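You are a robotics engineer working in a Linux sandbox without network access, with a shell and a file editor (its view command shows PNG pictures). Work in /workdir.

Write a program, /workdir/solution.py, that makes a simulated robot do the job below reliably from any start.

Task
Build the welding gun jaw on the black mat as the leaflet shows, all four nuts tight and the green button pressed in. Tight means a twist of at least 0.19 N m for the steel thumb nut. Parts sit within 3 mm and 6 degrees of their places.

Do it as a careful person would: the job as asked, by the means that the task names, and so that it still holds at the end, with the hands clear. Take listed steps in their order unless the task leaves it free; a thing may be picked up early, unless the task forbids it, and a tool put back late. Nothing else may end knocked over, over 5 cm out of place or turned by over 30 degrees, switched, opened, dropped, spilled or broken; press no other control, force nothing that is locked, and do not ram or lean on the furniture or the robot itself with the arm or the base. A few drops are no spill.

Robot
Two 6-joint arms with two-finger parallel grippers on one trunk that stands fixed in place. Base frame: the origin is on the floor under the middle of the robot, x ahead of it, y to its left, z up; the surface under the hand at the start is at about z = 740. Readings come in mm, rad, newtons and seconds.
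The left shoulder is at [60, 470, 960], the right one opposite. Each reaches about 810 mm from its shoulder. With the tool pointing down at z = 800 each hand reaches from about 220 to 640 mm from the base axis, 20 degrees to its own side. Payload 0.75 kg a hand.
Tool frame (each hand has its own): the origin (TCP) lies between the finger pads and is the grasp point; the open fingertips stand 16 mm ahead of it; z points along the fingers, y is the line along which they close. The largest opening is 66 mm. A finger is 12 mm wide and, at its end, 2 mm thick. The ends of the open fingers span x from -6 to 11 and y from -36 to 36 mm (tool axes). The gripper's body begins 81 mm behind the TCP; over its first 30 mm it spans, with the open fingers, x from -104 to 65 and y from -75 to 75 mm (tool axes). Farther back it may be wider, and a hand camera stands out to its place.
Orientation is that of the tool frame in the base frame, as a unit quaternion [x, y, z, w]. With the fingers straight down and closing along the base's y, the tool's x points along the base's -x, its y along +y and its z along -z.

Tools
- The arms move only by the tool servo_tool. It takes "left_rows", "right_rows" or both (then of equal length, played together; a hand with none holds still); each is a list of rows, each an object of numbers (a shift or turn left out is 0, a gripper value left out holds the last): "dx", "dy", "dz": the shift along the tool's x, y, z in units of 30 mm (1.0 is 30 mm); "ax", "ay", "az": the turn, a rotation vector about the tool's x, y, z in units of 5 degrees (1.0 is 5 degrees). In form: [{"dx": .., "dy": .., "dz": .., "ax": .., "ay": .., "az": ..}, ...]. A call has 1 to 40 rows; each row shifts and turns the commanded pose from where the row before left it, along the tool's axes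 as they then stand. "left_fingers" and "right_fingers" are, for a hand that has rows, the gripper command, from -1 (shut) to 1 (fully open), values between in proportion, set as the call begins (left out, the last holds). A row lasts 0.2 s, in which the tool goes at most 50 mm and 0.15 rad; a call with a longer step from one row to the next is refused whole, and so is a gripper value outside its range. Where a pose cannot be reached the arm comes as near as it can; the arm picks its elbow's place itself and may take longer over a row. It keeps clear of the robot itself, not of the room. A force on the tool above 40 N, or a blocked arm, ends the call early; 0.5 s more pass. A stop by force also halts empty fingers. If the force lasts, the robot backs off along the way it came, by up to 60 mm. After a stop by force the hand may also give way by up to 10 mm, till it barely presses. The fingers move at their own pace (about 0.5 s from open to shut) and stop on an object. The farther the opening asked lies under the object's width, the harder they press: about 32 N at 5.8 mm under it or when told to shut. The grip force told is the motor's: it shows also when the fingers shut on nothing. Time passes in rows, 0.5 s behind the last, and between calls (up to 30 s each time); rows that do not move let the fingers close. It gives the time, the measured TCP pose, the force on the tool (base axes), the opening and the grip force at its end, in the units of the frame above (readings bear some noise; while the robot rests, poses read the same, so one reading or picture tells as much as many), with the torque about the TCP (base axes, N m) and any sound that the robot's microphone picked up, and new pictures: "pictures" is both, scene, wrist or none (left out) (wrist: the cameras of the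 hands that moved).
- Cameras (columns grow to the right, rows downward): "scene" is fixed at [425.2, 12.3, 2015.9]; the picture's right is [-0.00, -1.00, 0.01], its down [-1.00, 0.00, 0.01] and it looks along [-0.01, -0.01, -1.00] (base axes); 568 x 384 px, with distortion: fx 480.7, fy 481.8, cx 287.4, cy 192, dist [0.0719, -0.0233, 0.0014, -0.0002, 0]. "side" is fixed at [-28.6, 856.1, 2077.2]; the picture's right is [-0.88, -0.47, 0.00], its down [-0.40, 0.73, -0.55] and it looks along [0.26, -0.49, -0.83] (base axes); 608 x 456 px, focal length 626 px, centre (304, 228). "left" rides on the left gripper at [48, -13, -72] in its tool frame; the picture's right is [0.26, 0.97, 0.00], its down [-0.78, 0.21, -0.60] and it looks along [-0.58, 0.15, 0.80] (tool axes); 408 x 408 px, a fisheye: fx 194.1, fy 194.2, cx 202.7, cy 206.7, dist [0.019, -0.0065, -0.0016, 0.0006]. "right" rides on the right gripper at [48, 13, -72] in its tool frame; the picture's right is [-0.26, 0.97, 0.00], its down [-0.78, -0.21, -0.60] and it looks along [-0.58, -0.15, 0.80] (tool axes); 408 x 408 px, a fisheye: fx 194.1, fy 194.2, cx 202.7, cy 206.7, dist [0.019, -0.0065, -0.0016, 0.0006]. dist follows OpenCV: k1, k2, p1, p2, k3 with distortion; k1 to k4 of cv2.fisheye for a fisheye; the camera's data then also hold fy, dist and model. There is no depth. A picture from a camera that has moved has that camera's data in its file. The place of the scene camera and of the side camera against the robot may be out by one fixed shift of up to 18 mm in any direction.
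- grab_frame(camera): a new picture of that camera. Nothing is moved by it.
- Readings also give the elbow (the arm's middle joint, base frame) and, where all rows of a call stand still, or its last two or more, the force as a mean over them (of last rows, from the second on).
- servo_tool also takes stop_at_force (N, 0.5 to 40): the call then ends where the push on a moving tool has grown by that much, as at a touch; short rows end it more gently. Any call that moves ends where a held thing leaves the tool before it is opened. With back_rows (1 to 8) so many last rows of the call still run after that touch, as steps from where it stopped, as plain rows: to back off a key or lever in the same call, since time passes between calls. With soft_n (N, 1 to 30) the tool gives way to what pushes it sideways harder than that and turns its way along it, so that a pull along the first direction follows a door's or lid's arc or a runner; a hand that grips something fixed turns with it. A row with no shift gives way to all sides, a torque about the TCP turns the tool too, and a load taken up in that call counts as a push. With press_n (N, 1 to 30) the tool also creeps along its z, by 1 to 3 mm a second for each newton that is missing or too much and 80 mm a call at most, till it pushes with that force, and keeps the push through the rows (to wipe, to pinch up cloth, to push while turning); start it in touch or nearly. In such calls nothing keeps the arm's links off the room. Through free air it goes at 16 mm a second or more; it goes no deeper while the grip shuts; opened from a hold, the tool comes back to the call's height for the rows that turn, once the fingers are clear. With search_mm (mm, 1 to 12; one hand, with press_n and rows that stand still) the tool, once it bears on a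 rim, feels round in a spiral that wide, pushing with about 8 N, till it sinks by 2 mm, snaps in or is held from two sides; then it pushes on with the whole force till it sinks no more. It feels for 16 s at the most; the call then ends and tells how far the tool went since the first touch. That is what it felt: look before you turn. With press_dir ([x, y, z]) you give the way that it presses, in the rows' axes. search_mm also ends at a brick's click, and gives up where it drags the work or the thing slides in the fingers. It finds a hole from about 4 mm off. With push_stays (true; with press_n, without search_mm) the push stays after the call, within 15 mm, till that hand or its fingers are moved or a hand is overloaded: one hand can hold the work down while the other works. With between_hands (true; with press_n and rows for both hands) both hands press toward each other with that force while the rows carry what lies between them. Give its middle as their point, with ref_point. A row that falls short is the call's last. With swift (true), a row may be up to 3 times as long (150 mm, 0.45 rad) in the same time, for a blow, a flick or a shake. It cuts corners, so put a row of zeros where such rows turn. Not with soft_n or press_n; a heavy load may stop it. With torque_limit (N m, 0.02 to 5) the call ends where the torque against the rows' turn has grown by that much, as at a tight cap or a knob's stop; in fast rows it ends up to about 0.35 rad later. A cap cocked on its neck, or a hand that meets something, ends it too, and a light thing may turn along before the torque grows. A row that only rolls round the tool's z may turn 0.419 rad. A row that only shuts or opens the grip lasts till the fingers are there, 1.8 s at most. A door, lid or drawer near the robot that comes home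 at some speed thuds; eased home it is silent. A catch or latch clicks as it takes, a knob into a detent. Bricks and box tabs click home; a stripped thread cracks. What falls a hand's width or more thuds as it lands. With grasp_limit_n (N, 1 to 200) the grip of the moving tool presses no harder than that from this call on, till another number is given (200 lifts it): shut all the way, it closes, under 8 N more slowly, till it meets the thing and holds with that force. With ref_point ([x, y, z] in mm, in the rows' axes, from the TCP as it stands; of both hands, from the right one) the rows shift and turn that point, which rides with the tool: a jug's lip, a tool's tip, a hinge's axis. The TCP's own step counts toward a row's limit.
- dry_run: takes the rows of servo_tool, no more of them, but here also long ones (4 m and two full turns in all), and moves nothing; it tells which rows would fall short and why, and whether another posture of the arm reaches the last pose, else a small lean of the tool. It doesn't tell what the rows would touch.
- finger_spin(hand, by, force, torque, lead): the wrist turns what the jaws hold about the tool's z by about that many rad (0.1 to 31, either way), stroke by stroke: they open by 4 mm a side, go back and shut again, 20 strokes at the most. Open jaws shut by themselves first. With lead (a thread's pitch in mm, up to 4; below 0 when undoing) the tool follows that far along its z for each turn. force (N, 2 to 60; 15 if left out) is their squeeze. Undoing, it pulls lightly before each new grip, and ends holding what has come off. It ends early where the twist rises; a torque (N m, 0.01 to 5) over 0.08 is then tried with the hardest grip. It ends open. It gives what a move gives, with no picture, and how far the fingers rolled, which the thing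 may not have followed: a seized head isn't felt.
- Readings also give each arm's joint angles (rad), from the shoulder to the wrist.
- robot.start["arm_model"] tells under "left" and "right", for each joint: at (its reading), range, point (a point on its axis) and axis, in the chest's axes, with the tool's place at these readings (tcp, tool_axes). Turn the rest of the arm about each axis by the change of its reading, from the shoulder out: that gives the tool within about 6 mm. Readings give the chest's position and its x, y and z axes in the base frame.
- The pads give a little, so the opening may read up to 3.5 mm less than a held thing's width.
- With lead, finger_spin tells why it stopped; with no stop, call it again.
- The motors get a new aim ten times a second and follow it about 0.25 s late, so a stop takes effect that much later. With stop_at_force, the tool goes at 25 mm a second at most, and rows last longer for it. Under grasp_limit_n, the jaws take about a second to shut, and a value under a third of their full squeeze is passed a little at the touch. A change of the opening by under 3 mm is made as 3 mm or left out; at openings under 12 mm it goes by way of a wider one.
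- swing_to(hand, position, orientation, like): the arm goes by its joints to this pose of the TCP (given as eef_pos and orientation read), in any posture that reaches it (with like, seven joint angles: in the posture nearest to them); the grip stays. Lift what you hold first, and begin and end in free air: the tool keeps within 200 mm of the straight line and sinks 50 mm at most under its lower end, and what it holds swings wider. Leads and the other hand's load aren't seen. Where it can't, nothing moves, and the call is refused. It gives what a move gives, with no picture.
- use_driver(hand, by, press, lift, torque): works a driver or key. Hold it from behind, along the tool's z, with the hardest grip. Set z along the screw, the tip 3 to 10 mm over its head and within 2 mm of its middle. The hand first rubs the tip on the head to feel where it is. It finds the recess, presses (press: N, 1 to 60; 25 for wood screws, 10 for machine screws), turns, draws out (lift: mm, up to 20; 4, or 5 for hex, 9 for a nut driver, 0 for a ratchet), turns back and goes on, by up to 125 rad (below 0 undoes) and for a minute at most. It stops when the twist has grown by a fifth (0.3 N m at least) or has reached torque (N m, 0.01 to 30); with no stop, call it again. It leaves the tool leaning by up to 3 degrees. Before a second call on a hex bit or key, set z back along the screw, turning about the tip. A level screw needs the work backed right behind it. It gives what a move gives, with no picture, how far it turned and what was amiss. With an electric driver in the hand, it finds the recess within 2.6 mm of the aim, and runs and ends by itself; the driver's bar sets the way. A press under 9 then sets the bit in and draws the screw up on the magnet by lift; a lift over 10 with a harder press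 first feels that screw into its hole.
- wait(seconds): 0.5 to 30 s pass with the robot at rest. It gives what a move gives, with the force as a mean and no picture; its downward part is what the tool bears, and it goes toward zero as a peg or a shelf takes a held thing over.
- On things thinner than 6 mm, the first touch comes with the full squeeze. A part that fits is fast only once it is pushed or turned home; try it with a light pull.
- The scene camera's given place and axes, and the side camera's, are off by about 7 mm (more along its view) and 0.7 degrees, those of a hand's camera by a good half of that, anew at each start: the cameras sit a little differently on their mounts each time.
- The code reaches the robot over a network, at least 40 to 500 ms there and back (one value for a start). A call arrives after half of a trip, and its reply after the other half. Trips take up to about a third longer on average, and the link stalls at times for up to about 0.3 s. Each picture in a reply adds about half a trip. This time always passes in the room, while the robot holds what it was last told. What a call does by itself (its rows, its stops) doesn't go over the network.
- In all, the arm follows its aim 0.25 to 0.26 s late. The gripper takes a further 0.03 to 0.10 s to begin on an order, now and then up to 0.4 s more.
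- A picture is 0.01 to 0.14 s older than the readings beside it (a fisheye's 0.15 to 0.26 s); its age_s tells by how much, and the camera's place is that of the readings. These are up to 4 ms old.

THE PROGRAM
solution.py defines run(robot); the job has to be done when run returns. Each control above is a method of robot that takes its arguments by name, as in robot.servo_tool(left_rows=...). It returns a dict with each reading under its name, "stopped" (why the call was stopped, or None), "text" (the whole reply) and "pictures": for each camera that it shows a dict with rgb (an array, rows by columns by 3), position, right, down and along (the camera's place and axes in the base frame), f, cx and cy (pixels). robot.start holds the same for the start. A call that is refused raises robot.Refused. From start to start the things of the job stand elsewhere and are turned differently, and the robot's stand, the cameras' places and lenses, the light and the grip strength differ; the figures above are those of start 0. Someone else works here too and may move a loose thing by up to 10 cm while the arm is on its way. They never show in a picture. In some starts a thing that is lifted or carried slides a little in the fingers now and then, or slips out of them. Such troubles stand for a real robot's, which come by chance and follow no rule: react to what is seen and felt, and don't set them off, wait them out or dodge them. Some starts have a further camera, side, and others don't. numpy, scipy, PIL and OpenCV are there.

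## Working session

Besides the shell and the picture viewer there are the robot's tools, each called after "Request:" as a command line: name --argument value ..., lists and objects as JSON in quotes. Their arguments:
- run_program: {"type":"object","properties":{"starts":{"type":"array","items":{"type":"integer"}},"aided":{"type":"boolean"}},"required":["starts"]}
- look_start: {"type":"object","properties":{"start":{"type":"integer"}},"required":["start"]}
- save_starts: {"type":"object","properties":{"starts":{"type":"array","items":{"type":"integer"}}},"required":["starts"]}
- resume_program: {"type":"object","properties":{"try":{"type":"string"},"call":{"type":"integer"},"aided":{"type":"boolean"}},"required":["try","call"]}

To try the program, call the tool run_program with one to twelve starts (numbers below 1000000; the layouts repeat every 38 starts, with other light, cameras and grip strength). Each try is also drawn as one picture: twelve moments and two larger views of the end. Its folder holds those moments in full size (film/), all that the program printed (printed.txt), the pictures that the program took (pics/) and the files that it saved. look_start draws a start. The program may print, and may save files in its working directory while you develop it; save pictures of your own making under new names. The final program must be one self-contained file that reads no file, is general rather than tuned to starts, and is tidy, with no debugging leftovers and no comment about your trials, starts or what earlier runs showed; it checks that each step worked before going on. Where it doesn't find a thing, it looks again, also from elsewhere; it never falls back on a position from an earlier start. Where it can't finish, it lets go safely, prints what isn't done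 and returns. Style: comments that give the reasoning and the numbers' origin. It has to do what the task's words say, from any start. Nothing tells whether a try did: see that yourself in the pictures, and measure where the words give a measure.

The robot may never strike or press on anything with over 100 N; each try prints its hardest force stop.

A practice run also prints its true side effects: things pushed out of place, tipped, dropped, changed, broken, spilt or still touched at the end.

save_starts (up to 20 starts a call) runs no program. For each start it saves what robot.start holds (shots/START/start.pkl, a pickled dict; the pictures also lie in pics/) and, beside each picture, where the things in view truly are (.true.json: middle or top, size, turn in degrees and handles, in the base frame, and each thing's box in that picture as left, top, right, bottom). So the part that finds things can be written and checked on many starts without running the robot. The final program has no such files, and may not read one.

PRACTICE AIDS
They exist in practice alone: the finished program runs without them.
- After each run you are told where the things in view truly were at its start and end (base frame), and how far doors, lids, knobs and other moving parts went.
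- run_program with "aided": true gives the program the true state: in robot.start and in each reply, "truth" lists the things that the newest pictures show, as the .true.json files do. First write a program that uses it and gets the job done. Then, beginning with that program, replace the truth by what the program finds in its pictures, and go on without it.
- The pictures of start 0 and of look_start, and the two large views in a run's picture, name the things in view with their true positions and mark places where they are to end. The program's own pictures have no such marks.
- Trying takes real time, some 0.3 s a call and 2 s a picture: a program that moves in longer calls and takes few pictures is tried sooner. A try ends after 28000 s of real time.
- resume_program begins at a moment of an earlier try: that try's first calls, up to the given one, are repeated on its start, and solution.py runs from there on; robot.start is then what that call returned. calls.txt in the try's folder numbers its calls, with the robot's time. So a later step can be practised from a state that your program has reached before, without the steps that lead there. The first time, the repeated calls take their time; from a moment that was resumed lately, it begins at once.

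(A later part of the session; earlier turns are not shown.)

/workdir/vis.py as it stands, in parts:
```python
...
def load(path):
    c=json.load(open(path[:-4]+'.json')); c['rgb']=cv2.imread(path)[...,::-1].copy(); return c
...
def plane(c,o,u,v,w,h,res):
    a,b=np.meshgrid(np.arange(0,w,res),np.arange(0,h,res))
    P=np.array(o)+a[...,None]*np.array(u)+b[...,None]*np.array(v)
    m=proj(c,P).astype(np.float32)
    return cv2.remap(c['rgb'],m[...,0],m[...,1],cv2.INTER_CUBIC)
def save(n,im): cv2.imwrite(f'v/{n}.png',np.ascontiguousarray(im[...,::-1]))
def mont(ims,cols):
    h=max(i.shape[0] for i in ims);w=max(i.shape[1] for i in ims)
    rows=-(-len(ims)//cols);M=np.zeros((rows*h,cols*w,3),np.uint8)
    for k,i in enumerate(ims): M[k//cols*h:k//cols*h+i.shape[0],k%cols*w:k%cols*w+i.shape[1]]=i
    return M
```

View /workdir/v/a.png

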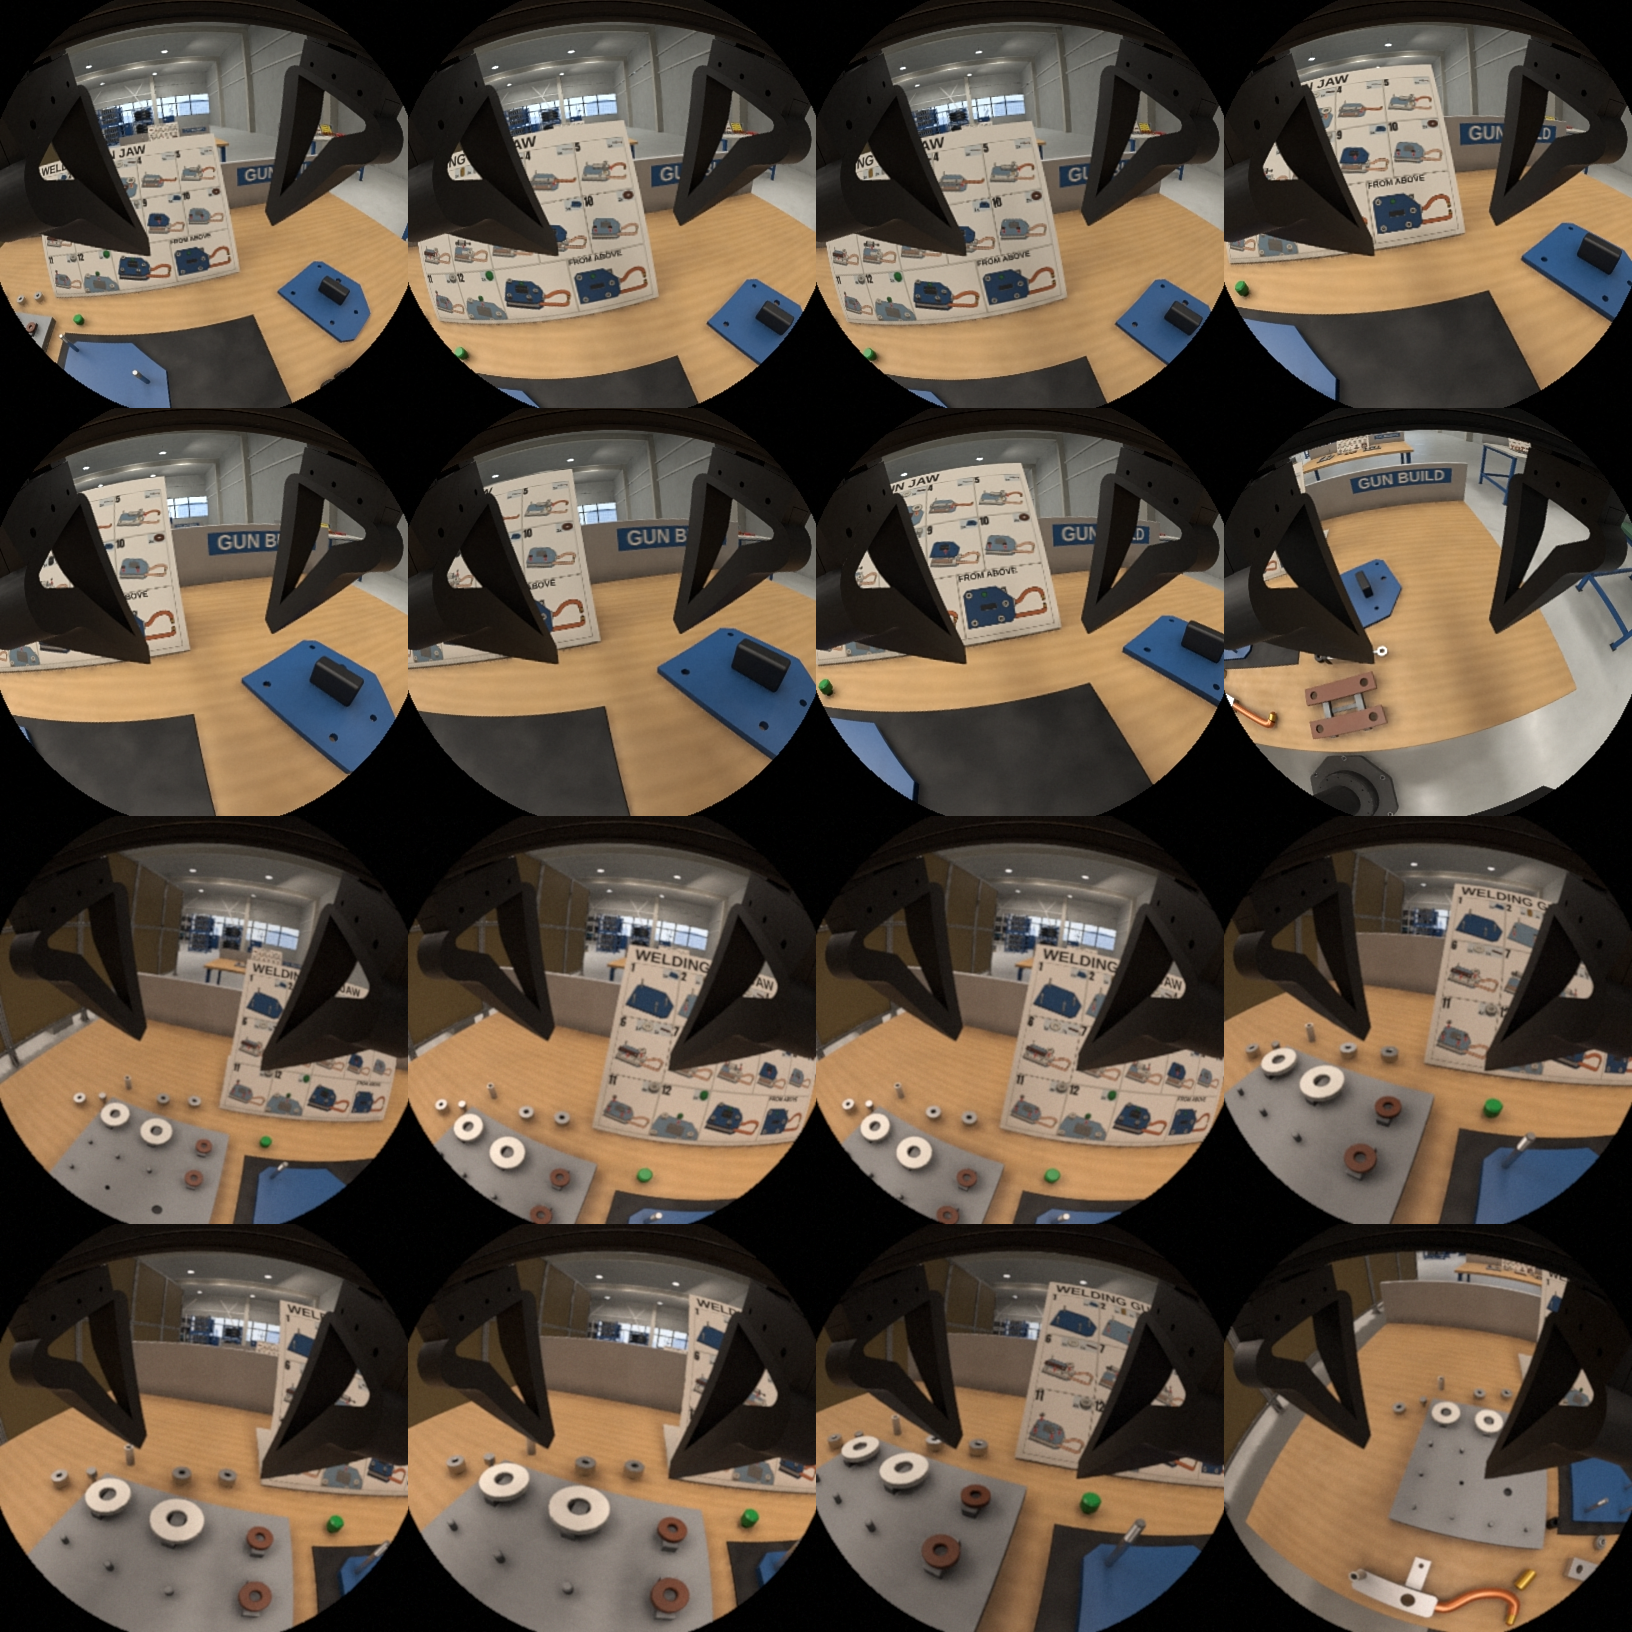

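```bash
cd /workdir; python3 -c "
from vis import *
import os
for g in range(2):
  ims=[]
  for s in range(g*19,g*19+19):
    c=load(f'shots/{s}/pics/000_side.png')
    im=plane(c,[850,650,745],[0,-1,0],[-1,0,0],1250,700,2.6)
    cv2.putText(im,str(s),(5,20),0,0.7,(255,255,0),2)
    for y in (470,-470):
        cv2.circle(im,(int((650-y)/2.6),int((850-60)/2.6)),int(600/2.6),(255,0,0),1)
    ims.append(im)
  save(f'top{g}',mont(ims,4))
"
```

```text
(no output)
```

View /workdir/v/top0.png

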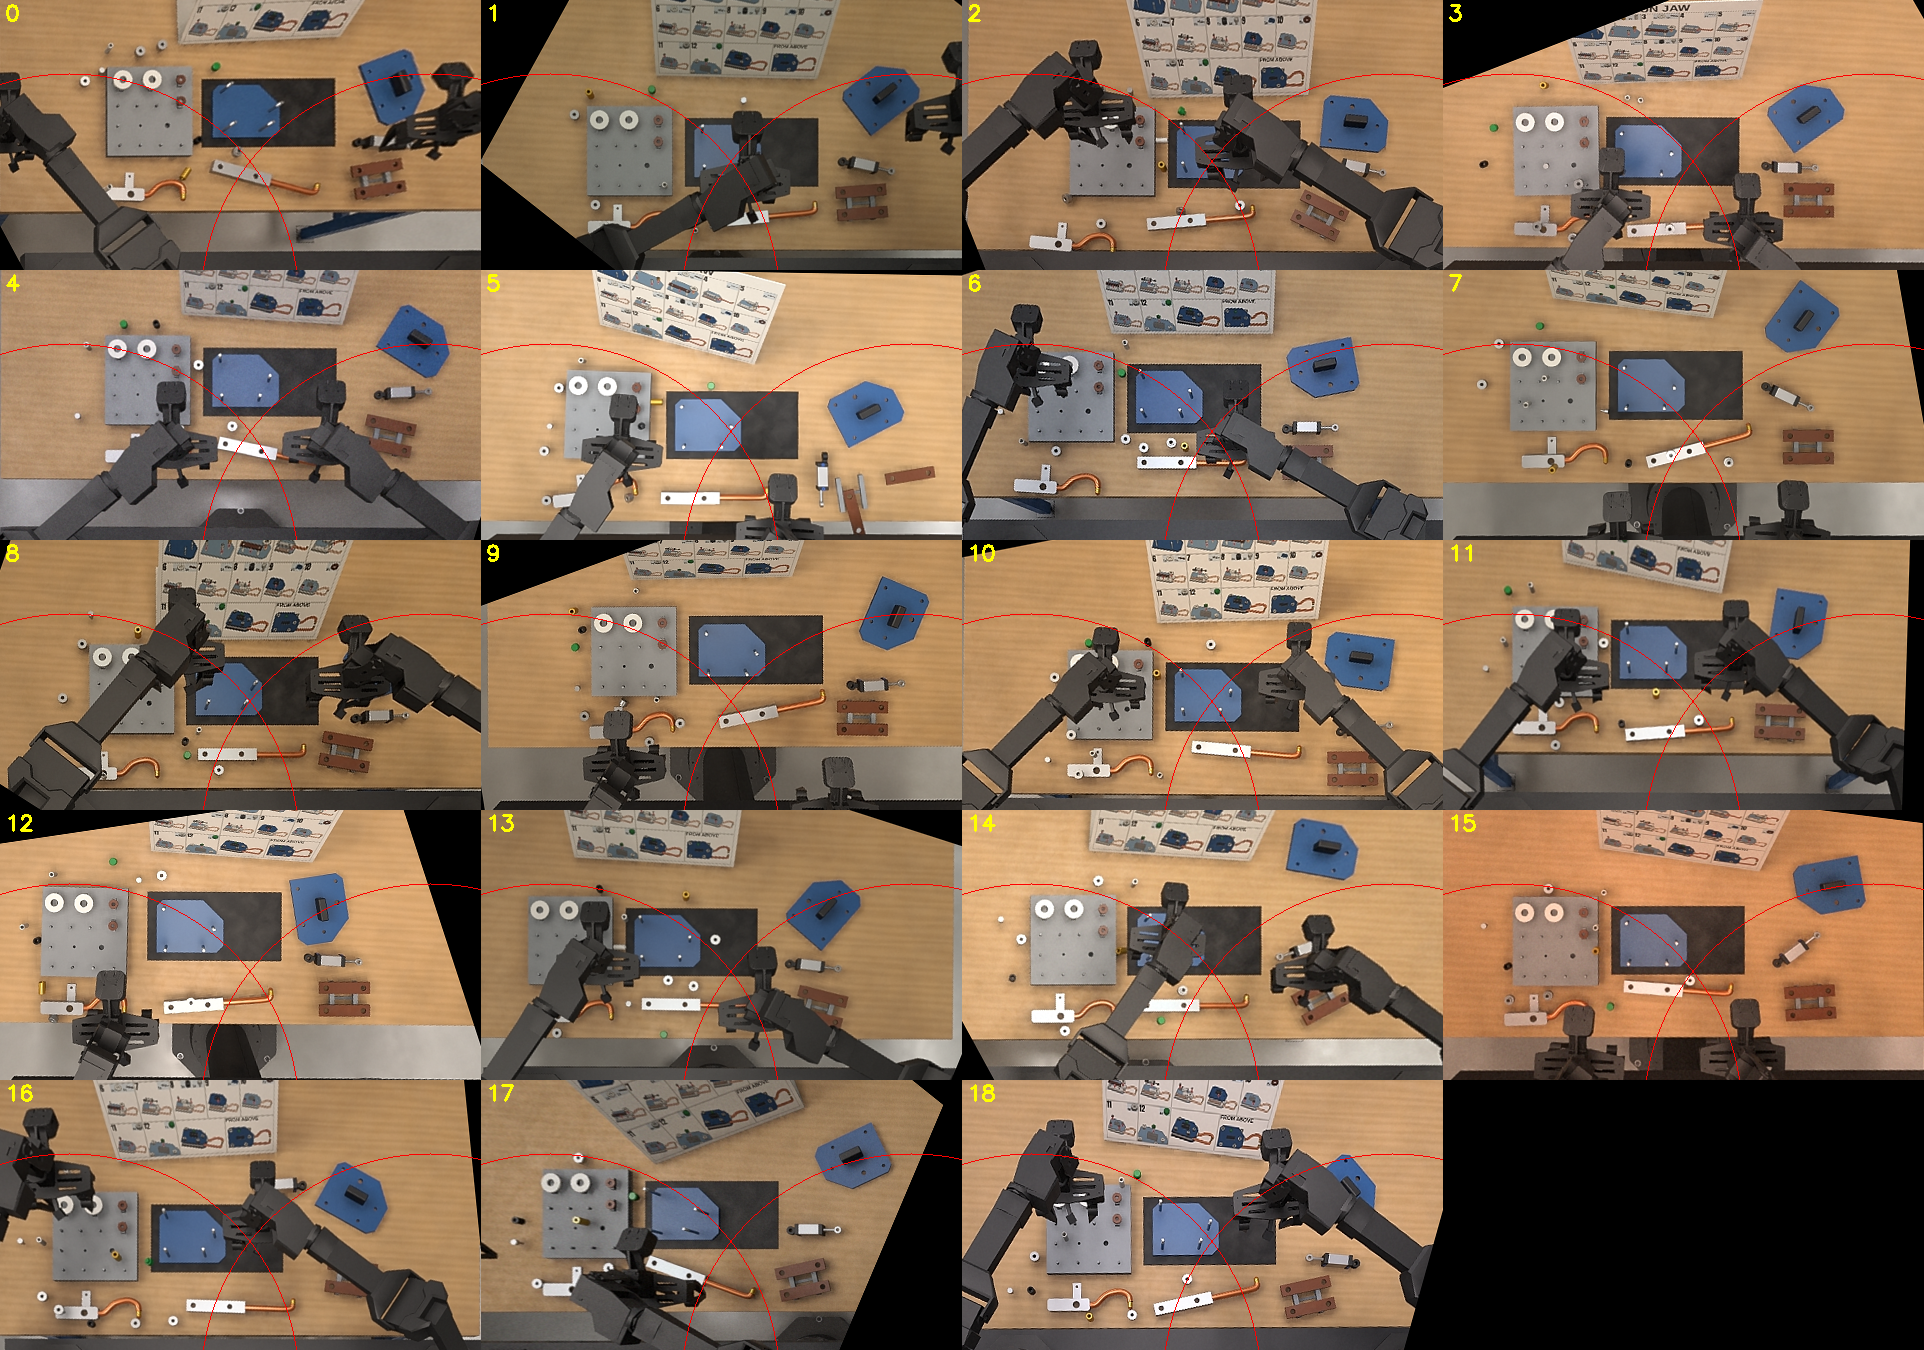

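View /workdir/v/top1.png

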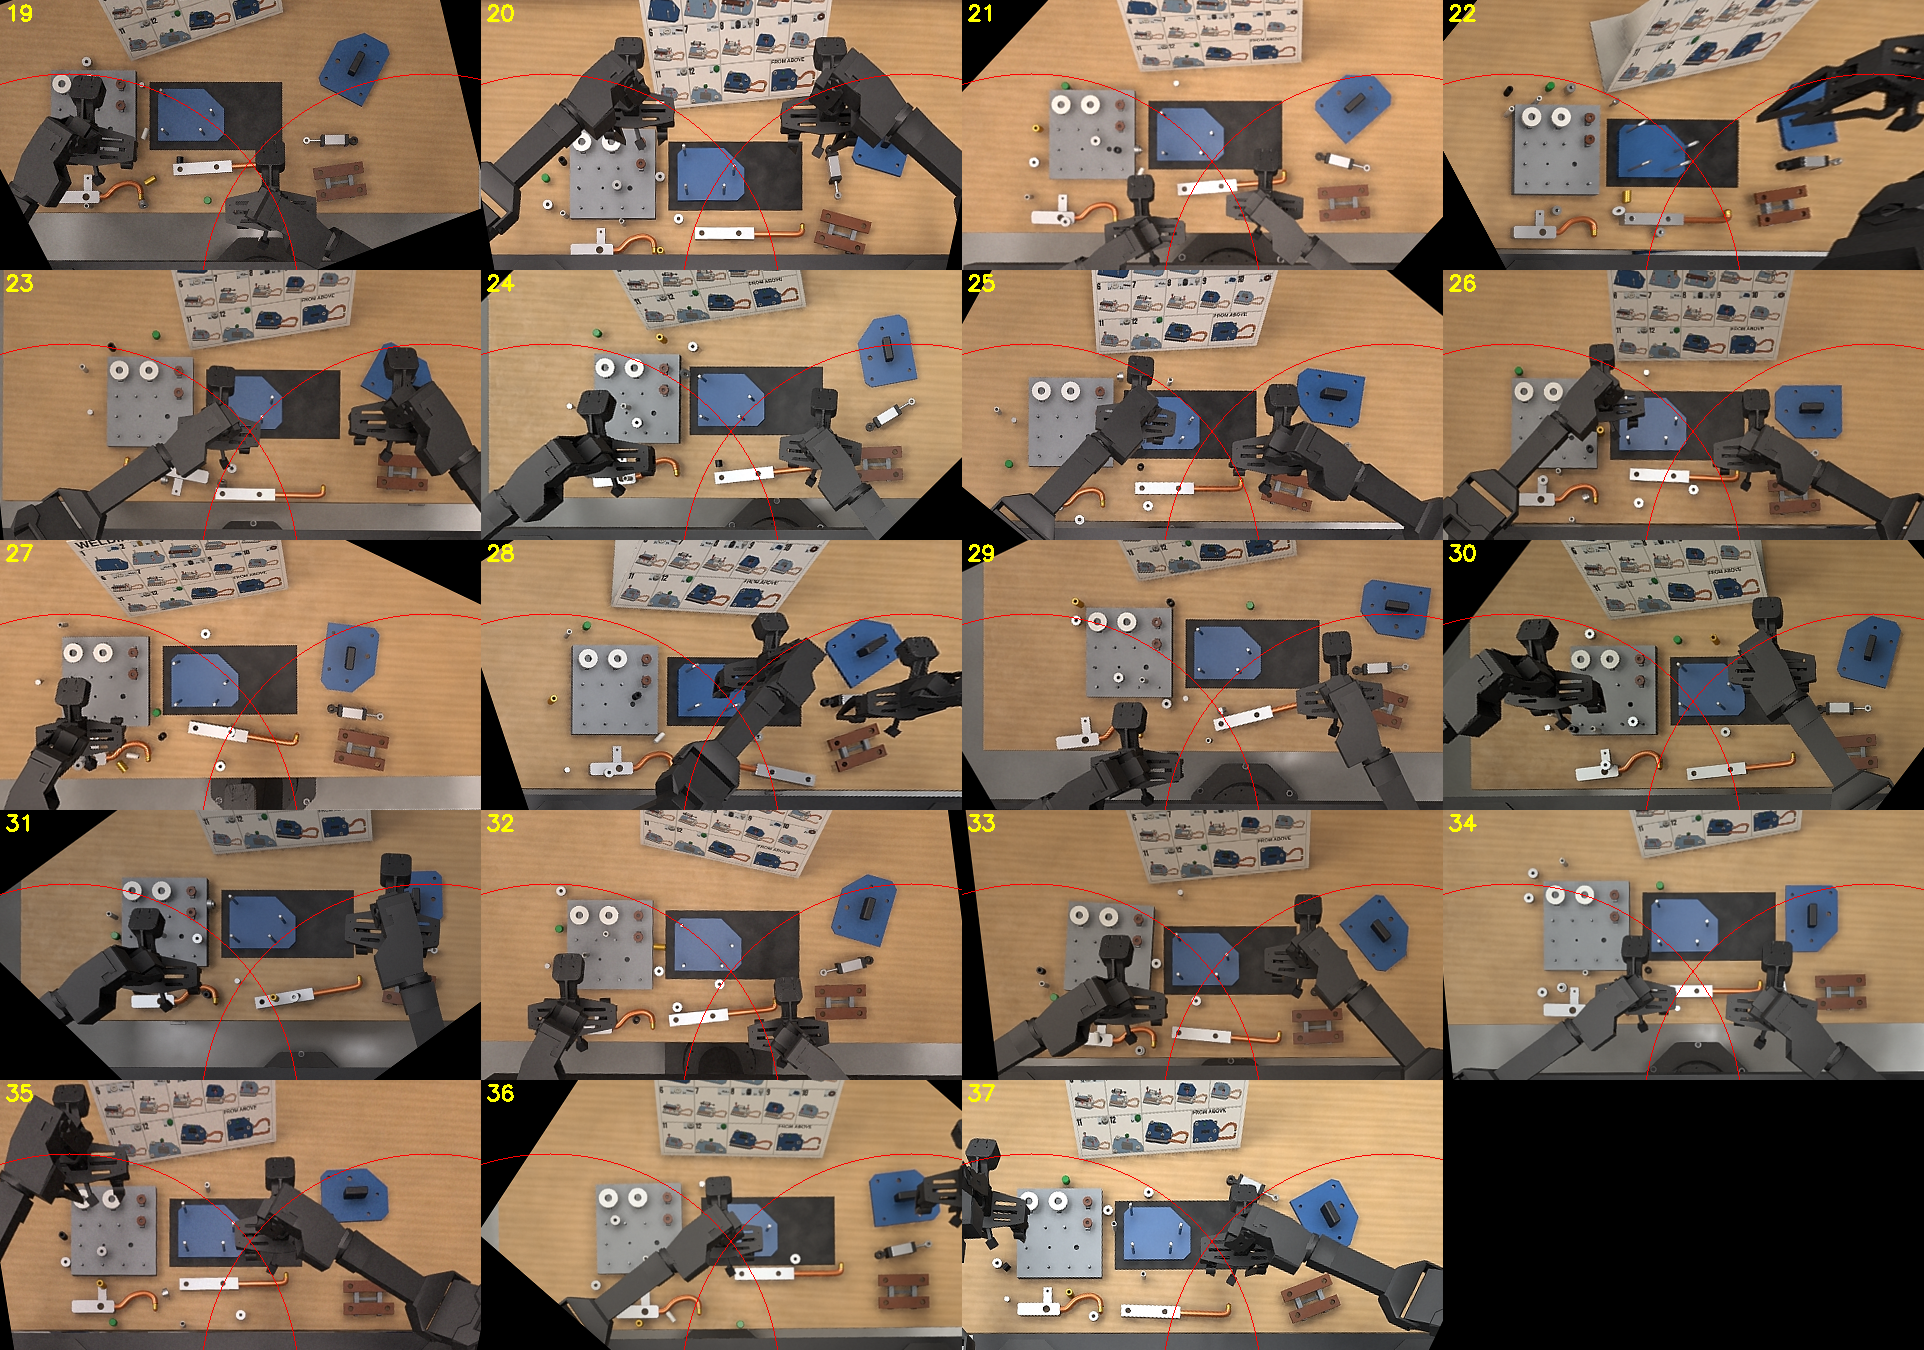

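```bash
cd /workdir; python3 -c "
from vis import *
save('a',mont([cv2.resize(load(f'shots/20/pics/000_{c}.png')['rgb'],None,fx=1.6,fy=1.6) for c in ('scene','side','left','right')],2))
import pickle
print(pickle.load(open('shots/20/start.pkl','rb'))['text'])
"
```

```text
time: 0.0
left_eef_pos: [368.5, 197.9, 1007.4]
left_orientation: [0.001, 1.0, 0.004, -0.004]
left_force: [-0.2, 0.2, 0.3]
left_wrist_torque: [0.03, 0.0, -0.01]
left_width: 65.9
left_grip_force: 0.2
left_joint angles: [0.723, 0.194, 0.0, 1.497, 0.0, 1.464, 0.721]
left_elbow: [147.1, 392.9, 1243.0]
right_eef_pos: [324.4, -142.2, 1062.7]
right_orientation: [-0.001, 1.0, -0.006, -0.004]
right_force: [-0.2, 1.1, -0.4]
right_wrist_torque: [0.01, 0.04, -0.01]
right_width: 65.9
right_grip_force: 0.1
right_joint angles: [0.894, 0.223, 0.0, 1.269, -0.002, 1.662, 0.89]
right_elbow: [138.0, -373.1, 1239.1]
chest position: [0.2, -0.1, 960.1]
chest axes: [[1.0, -0.0002, 0.0], [0.0002, 1.0, 0.0], [0.0, 0.0, 1.0]]
```

View /workdir/v/a.png

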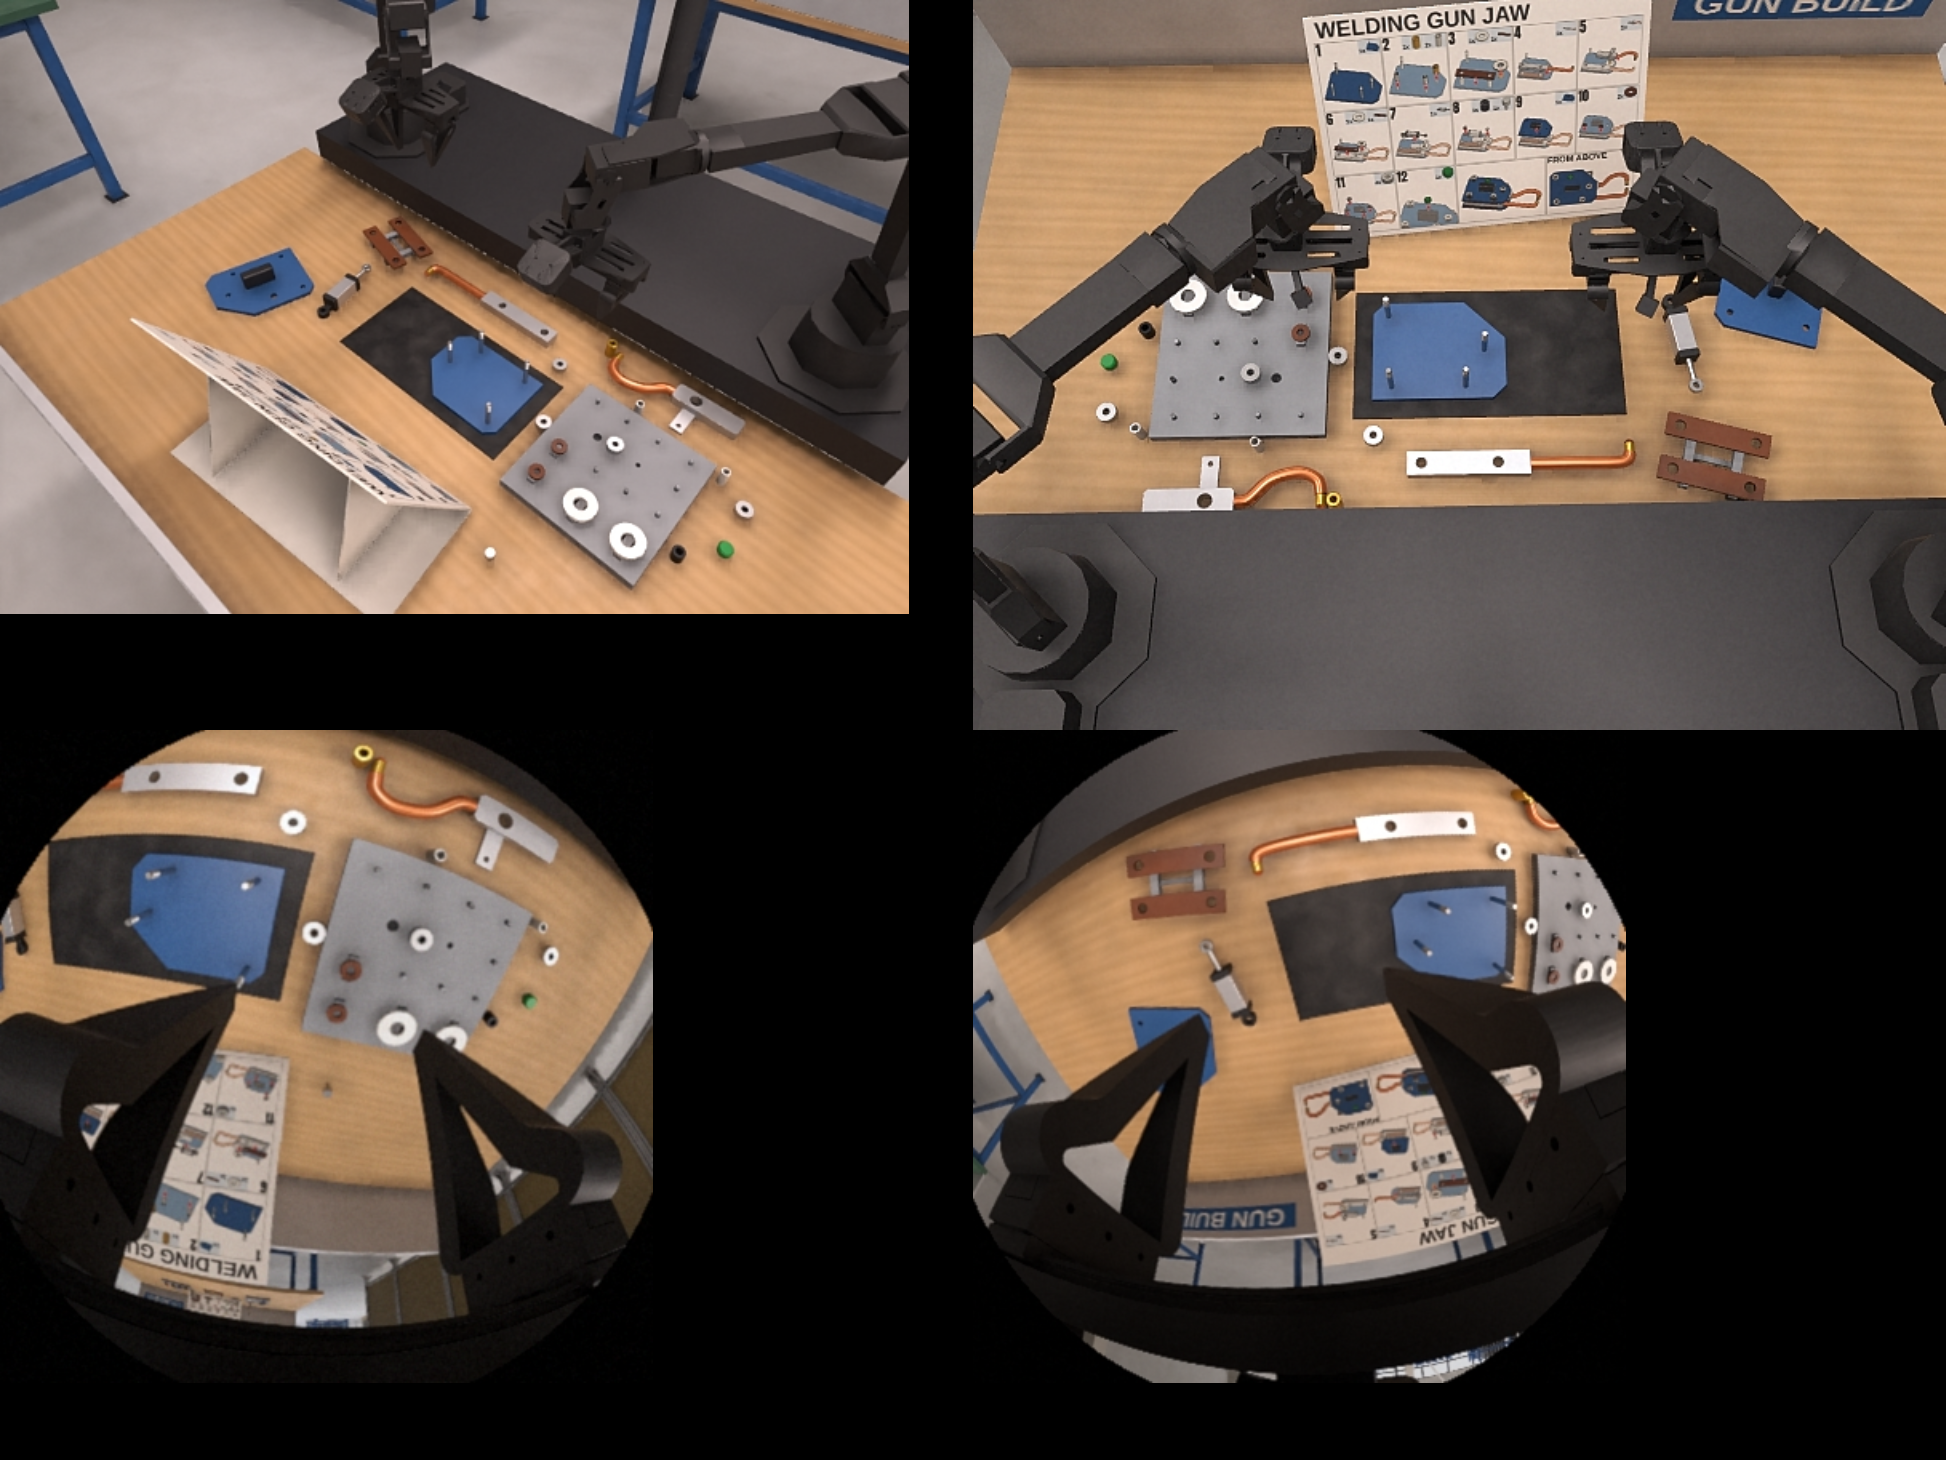

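```bash
cd /workdir; cat >> vis.py <<'E'
def ray(c,uv):
    uv=np.asarray(uv,float);fx=c['f'];fy=c.get('fy',fx);d=c.get('dist')
    x,y=(uv[...,0]-c['cx'])/fx,(uv[...,1]-c['cy'])/fy
    if c.get('model')=='fisheye':
        r=np.hypot(x,y)+1e-12;t=r.copy()
        for _ in range(8):
            t2=t*t;t=r/(1+t2*(d[0]+t2*(d[1]+t2*(d[2]+t2*d[3]))))
        q=np.stack([x/r*np.sin(t),y/r*np.sin(t),np.cos(t)],-1)
    else:
        a,b=x,y
        if d is not None:
            for _ in range(8):
                r2=a*a+b*b;k=1+r2*(d[0]+r2*(d[1]+r2*d[4]))
                a,b=(x-2*d[2]*a*b-d[3]*(r2+2*a*a))/k,(y-d[2]*(r2+2*b*b)-2*d[3]*a*b)/k
        q=np.stack([a,b,np.ones_like(a)],-1);q/=np.linalg.norm(q,axis=-1,keepdims=True)
    return q@np.array([c['right'],c['down'],c['along']])
def tri(obs):
    A=np.zeros((3,3));b=np.zeros(3)
    for c,uv in obs:
        d=ray(c,uv);d/=np.linalg.norm(d);M=np.eye(3)-np.outer(d,d);A+=M;b+=M@np.array(c['position'])
    return np.linalg.solve(A,b)
def onz(c,uv,z):
    d=ray(c,uv);p=np.array(c['position']);return p+d*((z-p[2])/d[...,2])[...,None]
E
python3 -c "
from vis import *
a=load('shots/20/pics/000_scene.png');b=load('shots/20/pics/000_side.png')
print(tri([(a,np.array([388,504])/1.6),(b,np.array([1303-973,16])/1.6)]))
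print(tri([(a,np.array([131,320])/1.6),(b,np.array([1650-973,-5])/1.6)]))
print(tri([(a,np.array([470,510])/1.6),(b,np.array([1337-973,240])/1.6)]))
print(onz(b,np.array([[1337-973,240],[1628-973,212]])/1.6,742))
print(onz(a,np.array([[470,510]])/1.6,742))
"
```

```text
[720.52113976 212.43928234 995.52186442]
[ 754.1397622  -208.33288829  985.6524992 ]
[570.85371048 197.36790256 729.10153562]
[[ 565.54349692  191.66998666  742.        ]
 [ 603.20322532 -213.0088449   742.        ]]
[[574.0392314  205.49528058 742.        ]]
```

```bash
cd /workdir; cat > exp_base.py <<'E'
import numpy as np, pickle
from scipy.spatial.transform import Rotation as Rot
DOWN=np.array([[-1,0,0],[0,1,0],[0,0,-1.]])
def Rz(a): return Rot.from_euler('z',a,degrees=True).as_matrix()
def Ry(a): return Rot.from_euler('y',a,degrees=True).as_matrix()
def Rx(a): return Rot.from_euler('x',a,degrees=True).as_matrix()
def tilt(d,yaw=0,roll=0): return Rz(yaw)@Ry(-d)@DOWN@Rz(roll)
def rows_to(p0,R0,p1,R1,step=45,astep=0.14):
    rv=Rot.from_matrix(R0.T@R1).as_rotvec()
    n=int(max(1,np.ceil(np.linalg.norm(p1-p0)/step),np.ceil(np.linalg.norm(rv)/astep)))
    rows=[];R=R0
    for i in range(n):
        d=R.T@(p1-p0)/n/30; a=np.degrees(rv/n)/5
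        rows.append(dict(dx=d[0],dy=d[1],dz=d[2],ax=a[0],ay=a[1],az=a[2]))
        R=R@Rot.from_rotvec(rv/n).as_matrix()
    return rows
def reach(h,p,R):
    s=np.array([60,470 if h=='left' else -470,960]); return np.linalg.norm(np.array(p)-200*R[:,2]-s)
class X:
    def __init__(s,robot):
        s.robot=robot;st=robot.start
        s.P={h:(np.array(st[h+'_eef_pos']),Rot.from_quat(st[h+'_orientation']).as_matrix()) for h in('left','right')}
        s.log=[];s.r=st
    def go(s,h,p,R=None,pic='wrist',step=45,still=2,tag='',**kw):
        p=np.array(p,float); R=s.P[h][1] if R is None else R
        if reach(h,p,R)>603: print('UNREACH',h,p,reach(h,p,R)); return
        rows=rows_to(*s.P[h],p,R,step)
        r=s.robot.servo_tool(**{h+'_rows':rows+[{}]*still},pictures=pic,**kw)
        s.P[h]=(p,R); s.r=r
        q=Rot.from_quat(r[h+'_orientation']).as_matrix()
        print('GO',tag,h,np.round(p,1),'err',np.round(np.array(r[h+'_eef_pos'])-p,1),np.round(np.degrees(Rot.from_matrix(q@R.T).as_rotvec()),2),'F',r[h+'_force'],'w',r[h+'_width'],r['stopped'],r['time'])
        s.log.append(dict(r,cmd=(h,p,R),tag=tag))
        return r
    def save(s): pickle.dump(s.log,open('log.pkl','wb'))
E
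cat exp_base.py > solution.py; cat >> solution.py <<'E'
def run(robot):
    x=X(robot)
    o=np.array([720,210,997.]);u=np.array([.085,-.996,0]);v=np.array([-.498,-.043,-.866]);n=np.array([-.863,-.074,.5])
    R=tilt(60,5)
    x.go('right',[400,-450,1000],tilt(0),pic='none')
    x.go('left',o+u*50+v*20+n*140,R,pic='none')
    for vv,us in ((15,(50,125,205,285)),(105,(285,205,125,50)),(195,(50,125,205,285))):
        for uu in us:
            p=o+u*uu+v*vv+n*42
            x.go('left',p,R if reach('left',p,R)<600 else tilt(60,-25))
    x.go('left',o+u*50+v*100+n*160,R,pic='none')
    x.go('left',[400,450,1000],tilt(0),pic='none')
    x.go('right',o+u*370+v*20+n*140,R,pic='none')
    for vv,us in ((15,(370,290,210,130)),(105,(130,210,290,370)),(195,(370,290,210,130))):
        for uu in us:
            p=o+u*uu+v*vv+n*42
            x.go('right',p,R if reach('right',p,R)<600 else tilt(60,35))
    x.save()
E
```

```text
(no output)
```

Request:
run_program --starts '[20]' --aided true

```text
start 20: the program ran to its end; ended at 48 s after 22 calls; force stops 0; side effects: none; picture: runs/004_start20/film.png
truly, at the start (base frame, mm): brown insulating strip middle [226.0, -273.0, 755.0], turned -106.0 degrees; white insulating sleeve middle [279.0, 286.0, 755.0], turned -119.0 degrees; white thrust washer middle [480.0, 387.0, 769.0], turned -90.0 degrees; brown insulating washer middle [480.0, 237.0, 768.0], turned -90.0 degrees; brown insulating strip middle [282.0, -289.0, 755.0], turned -106.0 degrees; white insulating sleeve middle [299.0, 436.0, 755.0], turned -7.0 degrees; white thrust washer middle [480.0, 312.0, 769.0], turned -90.0 degrees; brown insulating washer middle [425.0, 237.0, 768.0], turned -90.0 degrees; straight copper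 arm middle [258.0, -46.0, 749.0], turned -90.0 degrees; brass pivot bush middle [204.0, 187.0, 755.0], turned -133.0 degrees; hooked copper arm middle [230.0, 307.0, 749.0], turned -90.0 degrees; small air cylinder middle [410.0, -259.0, 754.0], turned -172.0 degrees; steel link pin middle [612.0, 260.0, 751.0], turned 177.0 degrees; black spacer middle [441.0, 443.0, 749.0], turned -78.0 degrees; blue handle plate middle [504.0, -394.0, 760.0], turned -17.0 degrees; green trigger button middle [395.0, 486.0, 749.0], turned 76.0 degrees
truly, at the end (base frame, mm): brown insulating strip middle [226.0, -273.0, 755.0], turned -106.0 degrees; white insulating sleeve middle [279.0, 286.0, 755.0], turned -119.0 degrees; white thrust washer middle [480.0, 387.0, 769.0], turned -90.0 degrees; brown insulating washer middle [480.0, 237.0, 768.0], turned -90.0 degrees; brown insulating strip middle [282.0, -289.0, 755.0], turned -106.0 degrees; white insulating sleeve middle [299.0, 436.0, 755.0], turned -7.0 degrees; white thrust washer middle [480.0, 312.0, 769.0], turned -90.0 degrees; brown insulating washer middle [425.0, 237.0, 768.0], turned -90.0 degrees; straight copper arm middle [258.0, -46.0, 749.0], turned -90.0 degrees; brass pivot bush middle [204.0, 187.0, 755.0], turned -133.0 degrees; hooked copper arm middle [230.0, 307.0, 749.0], turned -90.0 degrees; small air cylinder middle [410.0, -259.0, 754.0], turned -172.0 degrees; steel link pin middle [612.0, 260.0, 751.0], turned 177.0 degrees; black spacer middle [441.0, 443.0, 749.0], turned -78.0 degrees; blue handle plate middle [504.0, -394.0, 760.0], turned -17.0 degrees; green trigger button middle [395.0, 486.0, 749.0], turned 76.0 degrees
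 0.35  0.03] F [-7.9, 6.3, -0.6] w 65.9 None 7.4
GO  left [ 686.9   81.7 1005. ] err [-1.6 -0.2  1.1] [-0.04  0.31  0.  ] F [-9.3, 6.6, -0.8] w 65.9 None 9.9
UNREACH left [ 693.709    2.067 1005.01 ] 635.7008927387552
UNREACH left [ 700.509  -77.613 1005.01 ] 692.747451027173
UNREACH left [655.689 -81.483 927.07 ] 652.4733605109084
GO  left [648.9  -1.8 927.1] err [1.3 1.7 0.7] [0.18 0.11 0.01] F [-7.2, 8.5, 0.1] w 65.9 None 11.9
GO  left [642.1  77.9 927.1] err [ -1.1   1.4 -26. ] [1.58 1.45 0.18] F [3.5, -2.5, -2.1] w 65.9 None 14.1
GO  left [635.7 152.6 927.1] err [ -1.   -1.9 -21.7] [1.22 1.59 0.11] F [6.4, -5.7, -1.9] w 65.9 None 15.9
GO  left [590.9 148.7 849.1] err [3.1 0.1 6.5] [-0.55 -0.24  0.1 ] F [2.2, -0.6, 2.1] w 65.9 None 17.7
GO  left [597.3  74.  849.1] err [-0.4  2.   1.8] [-0.06  0.1   0.13] F [-4.4, 6.3, 1.5] w 65.9 None 19.6
GO  left [604.1  -5.7 849.1] err [-1.1  0.4  1.5] [0.27 0.14 0.34] F [-4.6, 4.9, 1.9] w 65.9 None 21.8
UNREACH left [610.869 -85.353 849.13 ] 622.6884030140195
GO  left [536.4 144.1 990.4] err [  1.5  -1.7 -14.7] [0.73 0.9  0.08] F [4.4, -4.8, -0.5] w 65.9 None 24.2
GO  left [ 400.  450. 1000.] err [-1.3 -2.  -6.1] [-0.46  1.15  0.  ] F [-1.2, 0.2, -2.8] w 65.9 None 27.1
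GO  right [ 620.7 -169.7 1049.7] err [-2.3 -3.8 -1. ] [ 0.09  0.61 -0.17] F [-5.7, -4.2, -1.3] w 65.9 None 30.1
GO  right [ 707.7 -162.3 1005. ] err [-1.3  0.6  0.1] [0.39 0.31 0.27] F [-8.9, -5.7, -1.2] w 65.9 None 31.9
GO  right [ 700.9  -82.6 1005. ] err [-0.1  0.5  0.8] [ 0.16  0.31 -0.04] F [-10.9, -6.5, -2.2] w 65.9 None 34.2
UNREACH right [ 694.134   -2.913 1005.01 ] 631.3270215852082
UNREACH right [ 687.334   76.767 1005.01 ] 675.927113909761
UNREACH right [642.514  72.897 927.07 ] 628.8026250123088
GO  right [649.3  -6.8 927.1] err [1.3 0.5 8.1] [ 0.12 -0.24 -0.16] F [3.0, 2.0, 2.5] w 65.9 None 36.2
GO  right [656.1 -86.5 927.1] err [  0.6  -0.1 -23.3] [-0.9   1.85  0.09] F [7.0, 5.2, -2.0] w 65.9 None 38.4
GO  right [ 662.9 -166.1  927.1] err [ -1.3   1.  -20.2] [-0.53  1.87 -0.09] F [6.2, 5.4, -1.8] w 65.9 None 40.3
GO  right [ 618.1 -170.   849.1] err [2.5 2.1 2.3] [ 0.73  0.13 -0.08] F [2.1, 1.3, 0.2] w 65.9 None 42.1
GO  right [611.3 -90.3 849.1] err [-0.1 -1.2  1.8] [ 0.46  0.37 -0.09] F [-5.2, -4.4, 2.2] w 65.9 None 43.9
GO  right [604.5 -10.7 849.1] err [-0.3 -1.4  2.8] [ 0.31  0.21 -0.05] F [-6.3, -7.7, 0.9] w 65.9 None 45.8
GO  right [597.7  69.  849.1] err [-1.4  0.3  0.9] [-0.23  0.41 -0.4 ] F [-6.2, -7.9, 2.7] w 65.9 None 48.0
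```

```bash
cd /workdir; cat > t1.py <<'E'
from vis import *
import pickle
L=pickle.load(open('runs/004_start20/log.pkl','rb'))
o=np.array([720,210,997.]);u=np.array([.085,-.996,0]);v=np.array([-.498,-.043,-.866])
ims=[]
for r in L:
    for h,c in r.get('pictures',{}).items():
        d=np.array(c['position'])-o; uu,vv=d@u,d@v
        im=plane(c,o+u*(uu-75)+v*(vv-70),u,v,150,140,0.25)
        cv2.putText(im,f'{len(ims)} {h}',(5,20),0,0.7,(255,255,0),2)
        ims.append(im)
print(len(ims))
save('a',mont(ims[:9],3));save('b',mont(ims[9:],3))
E
python3 t1.py
```

```text
17
```

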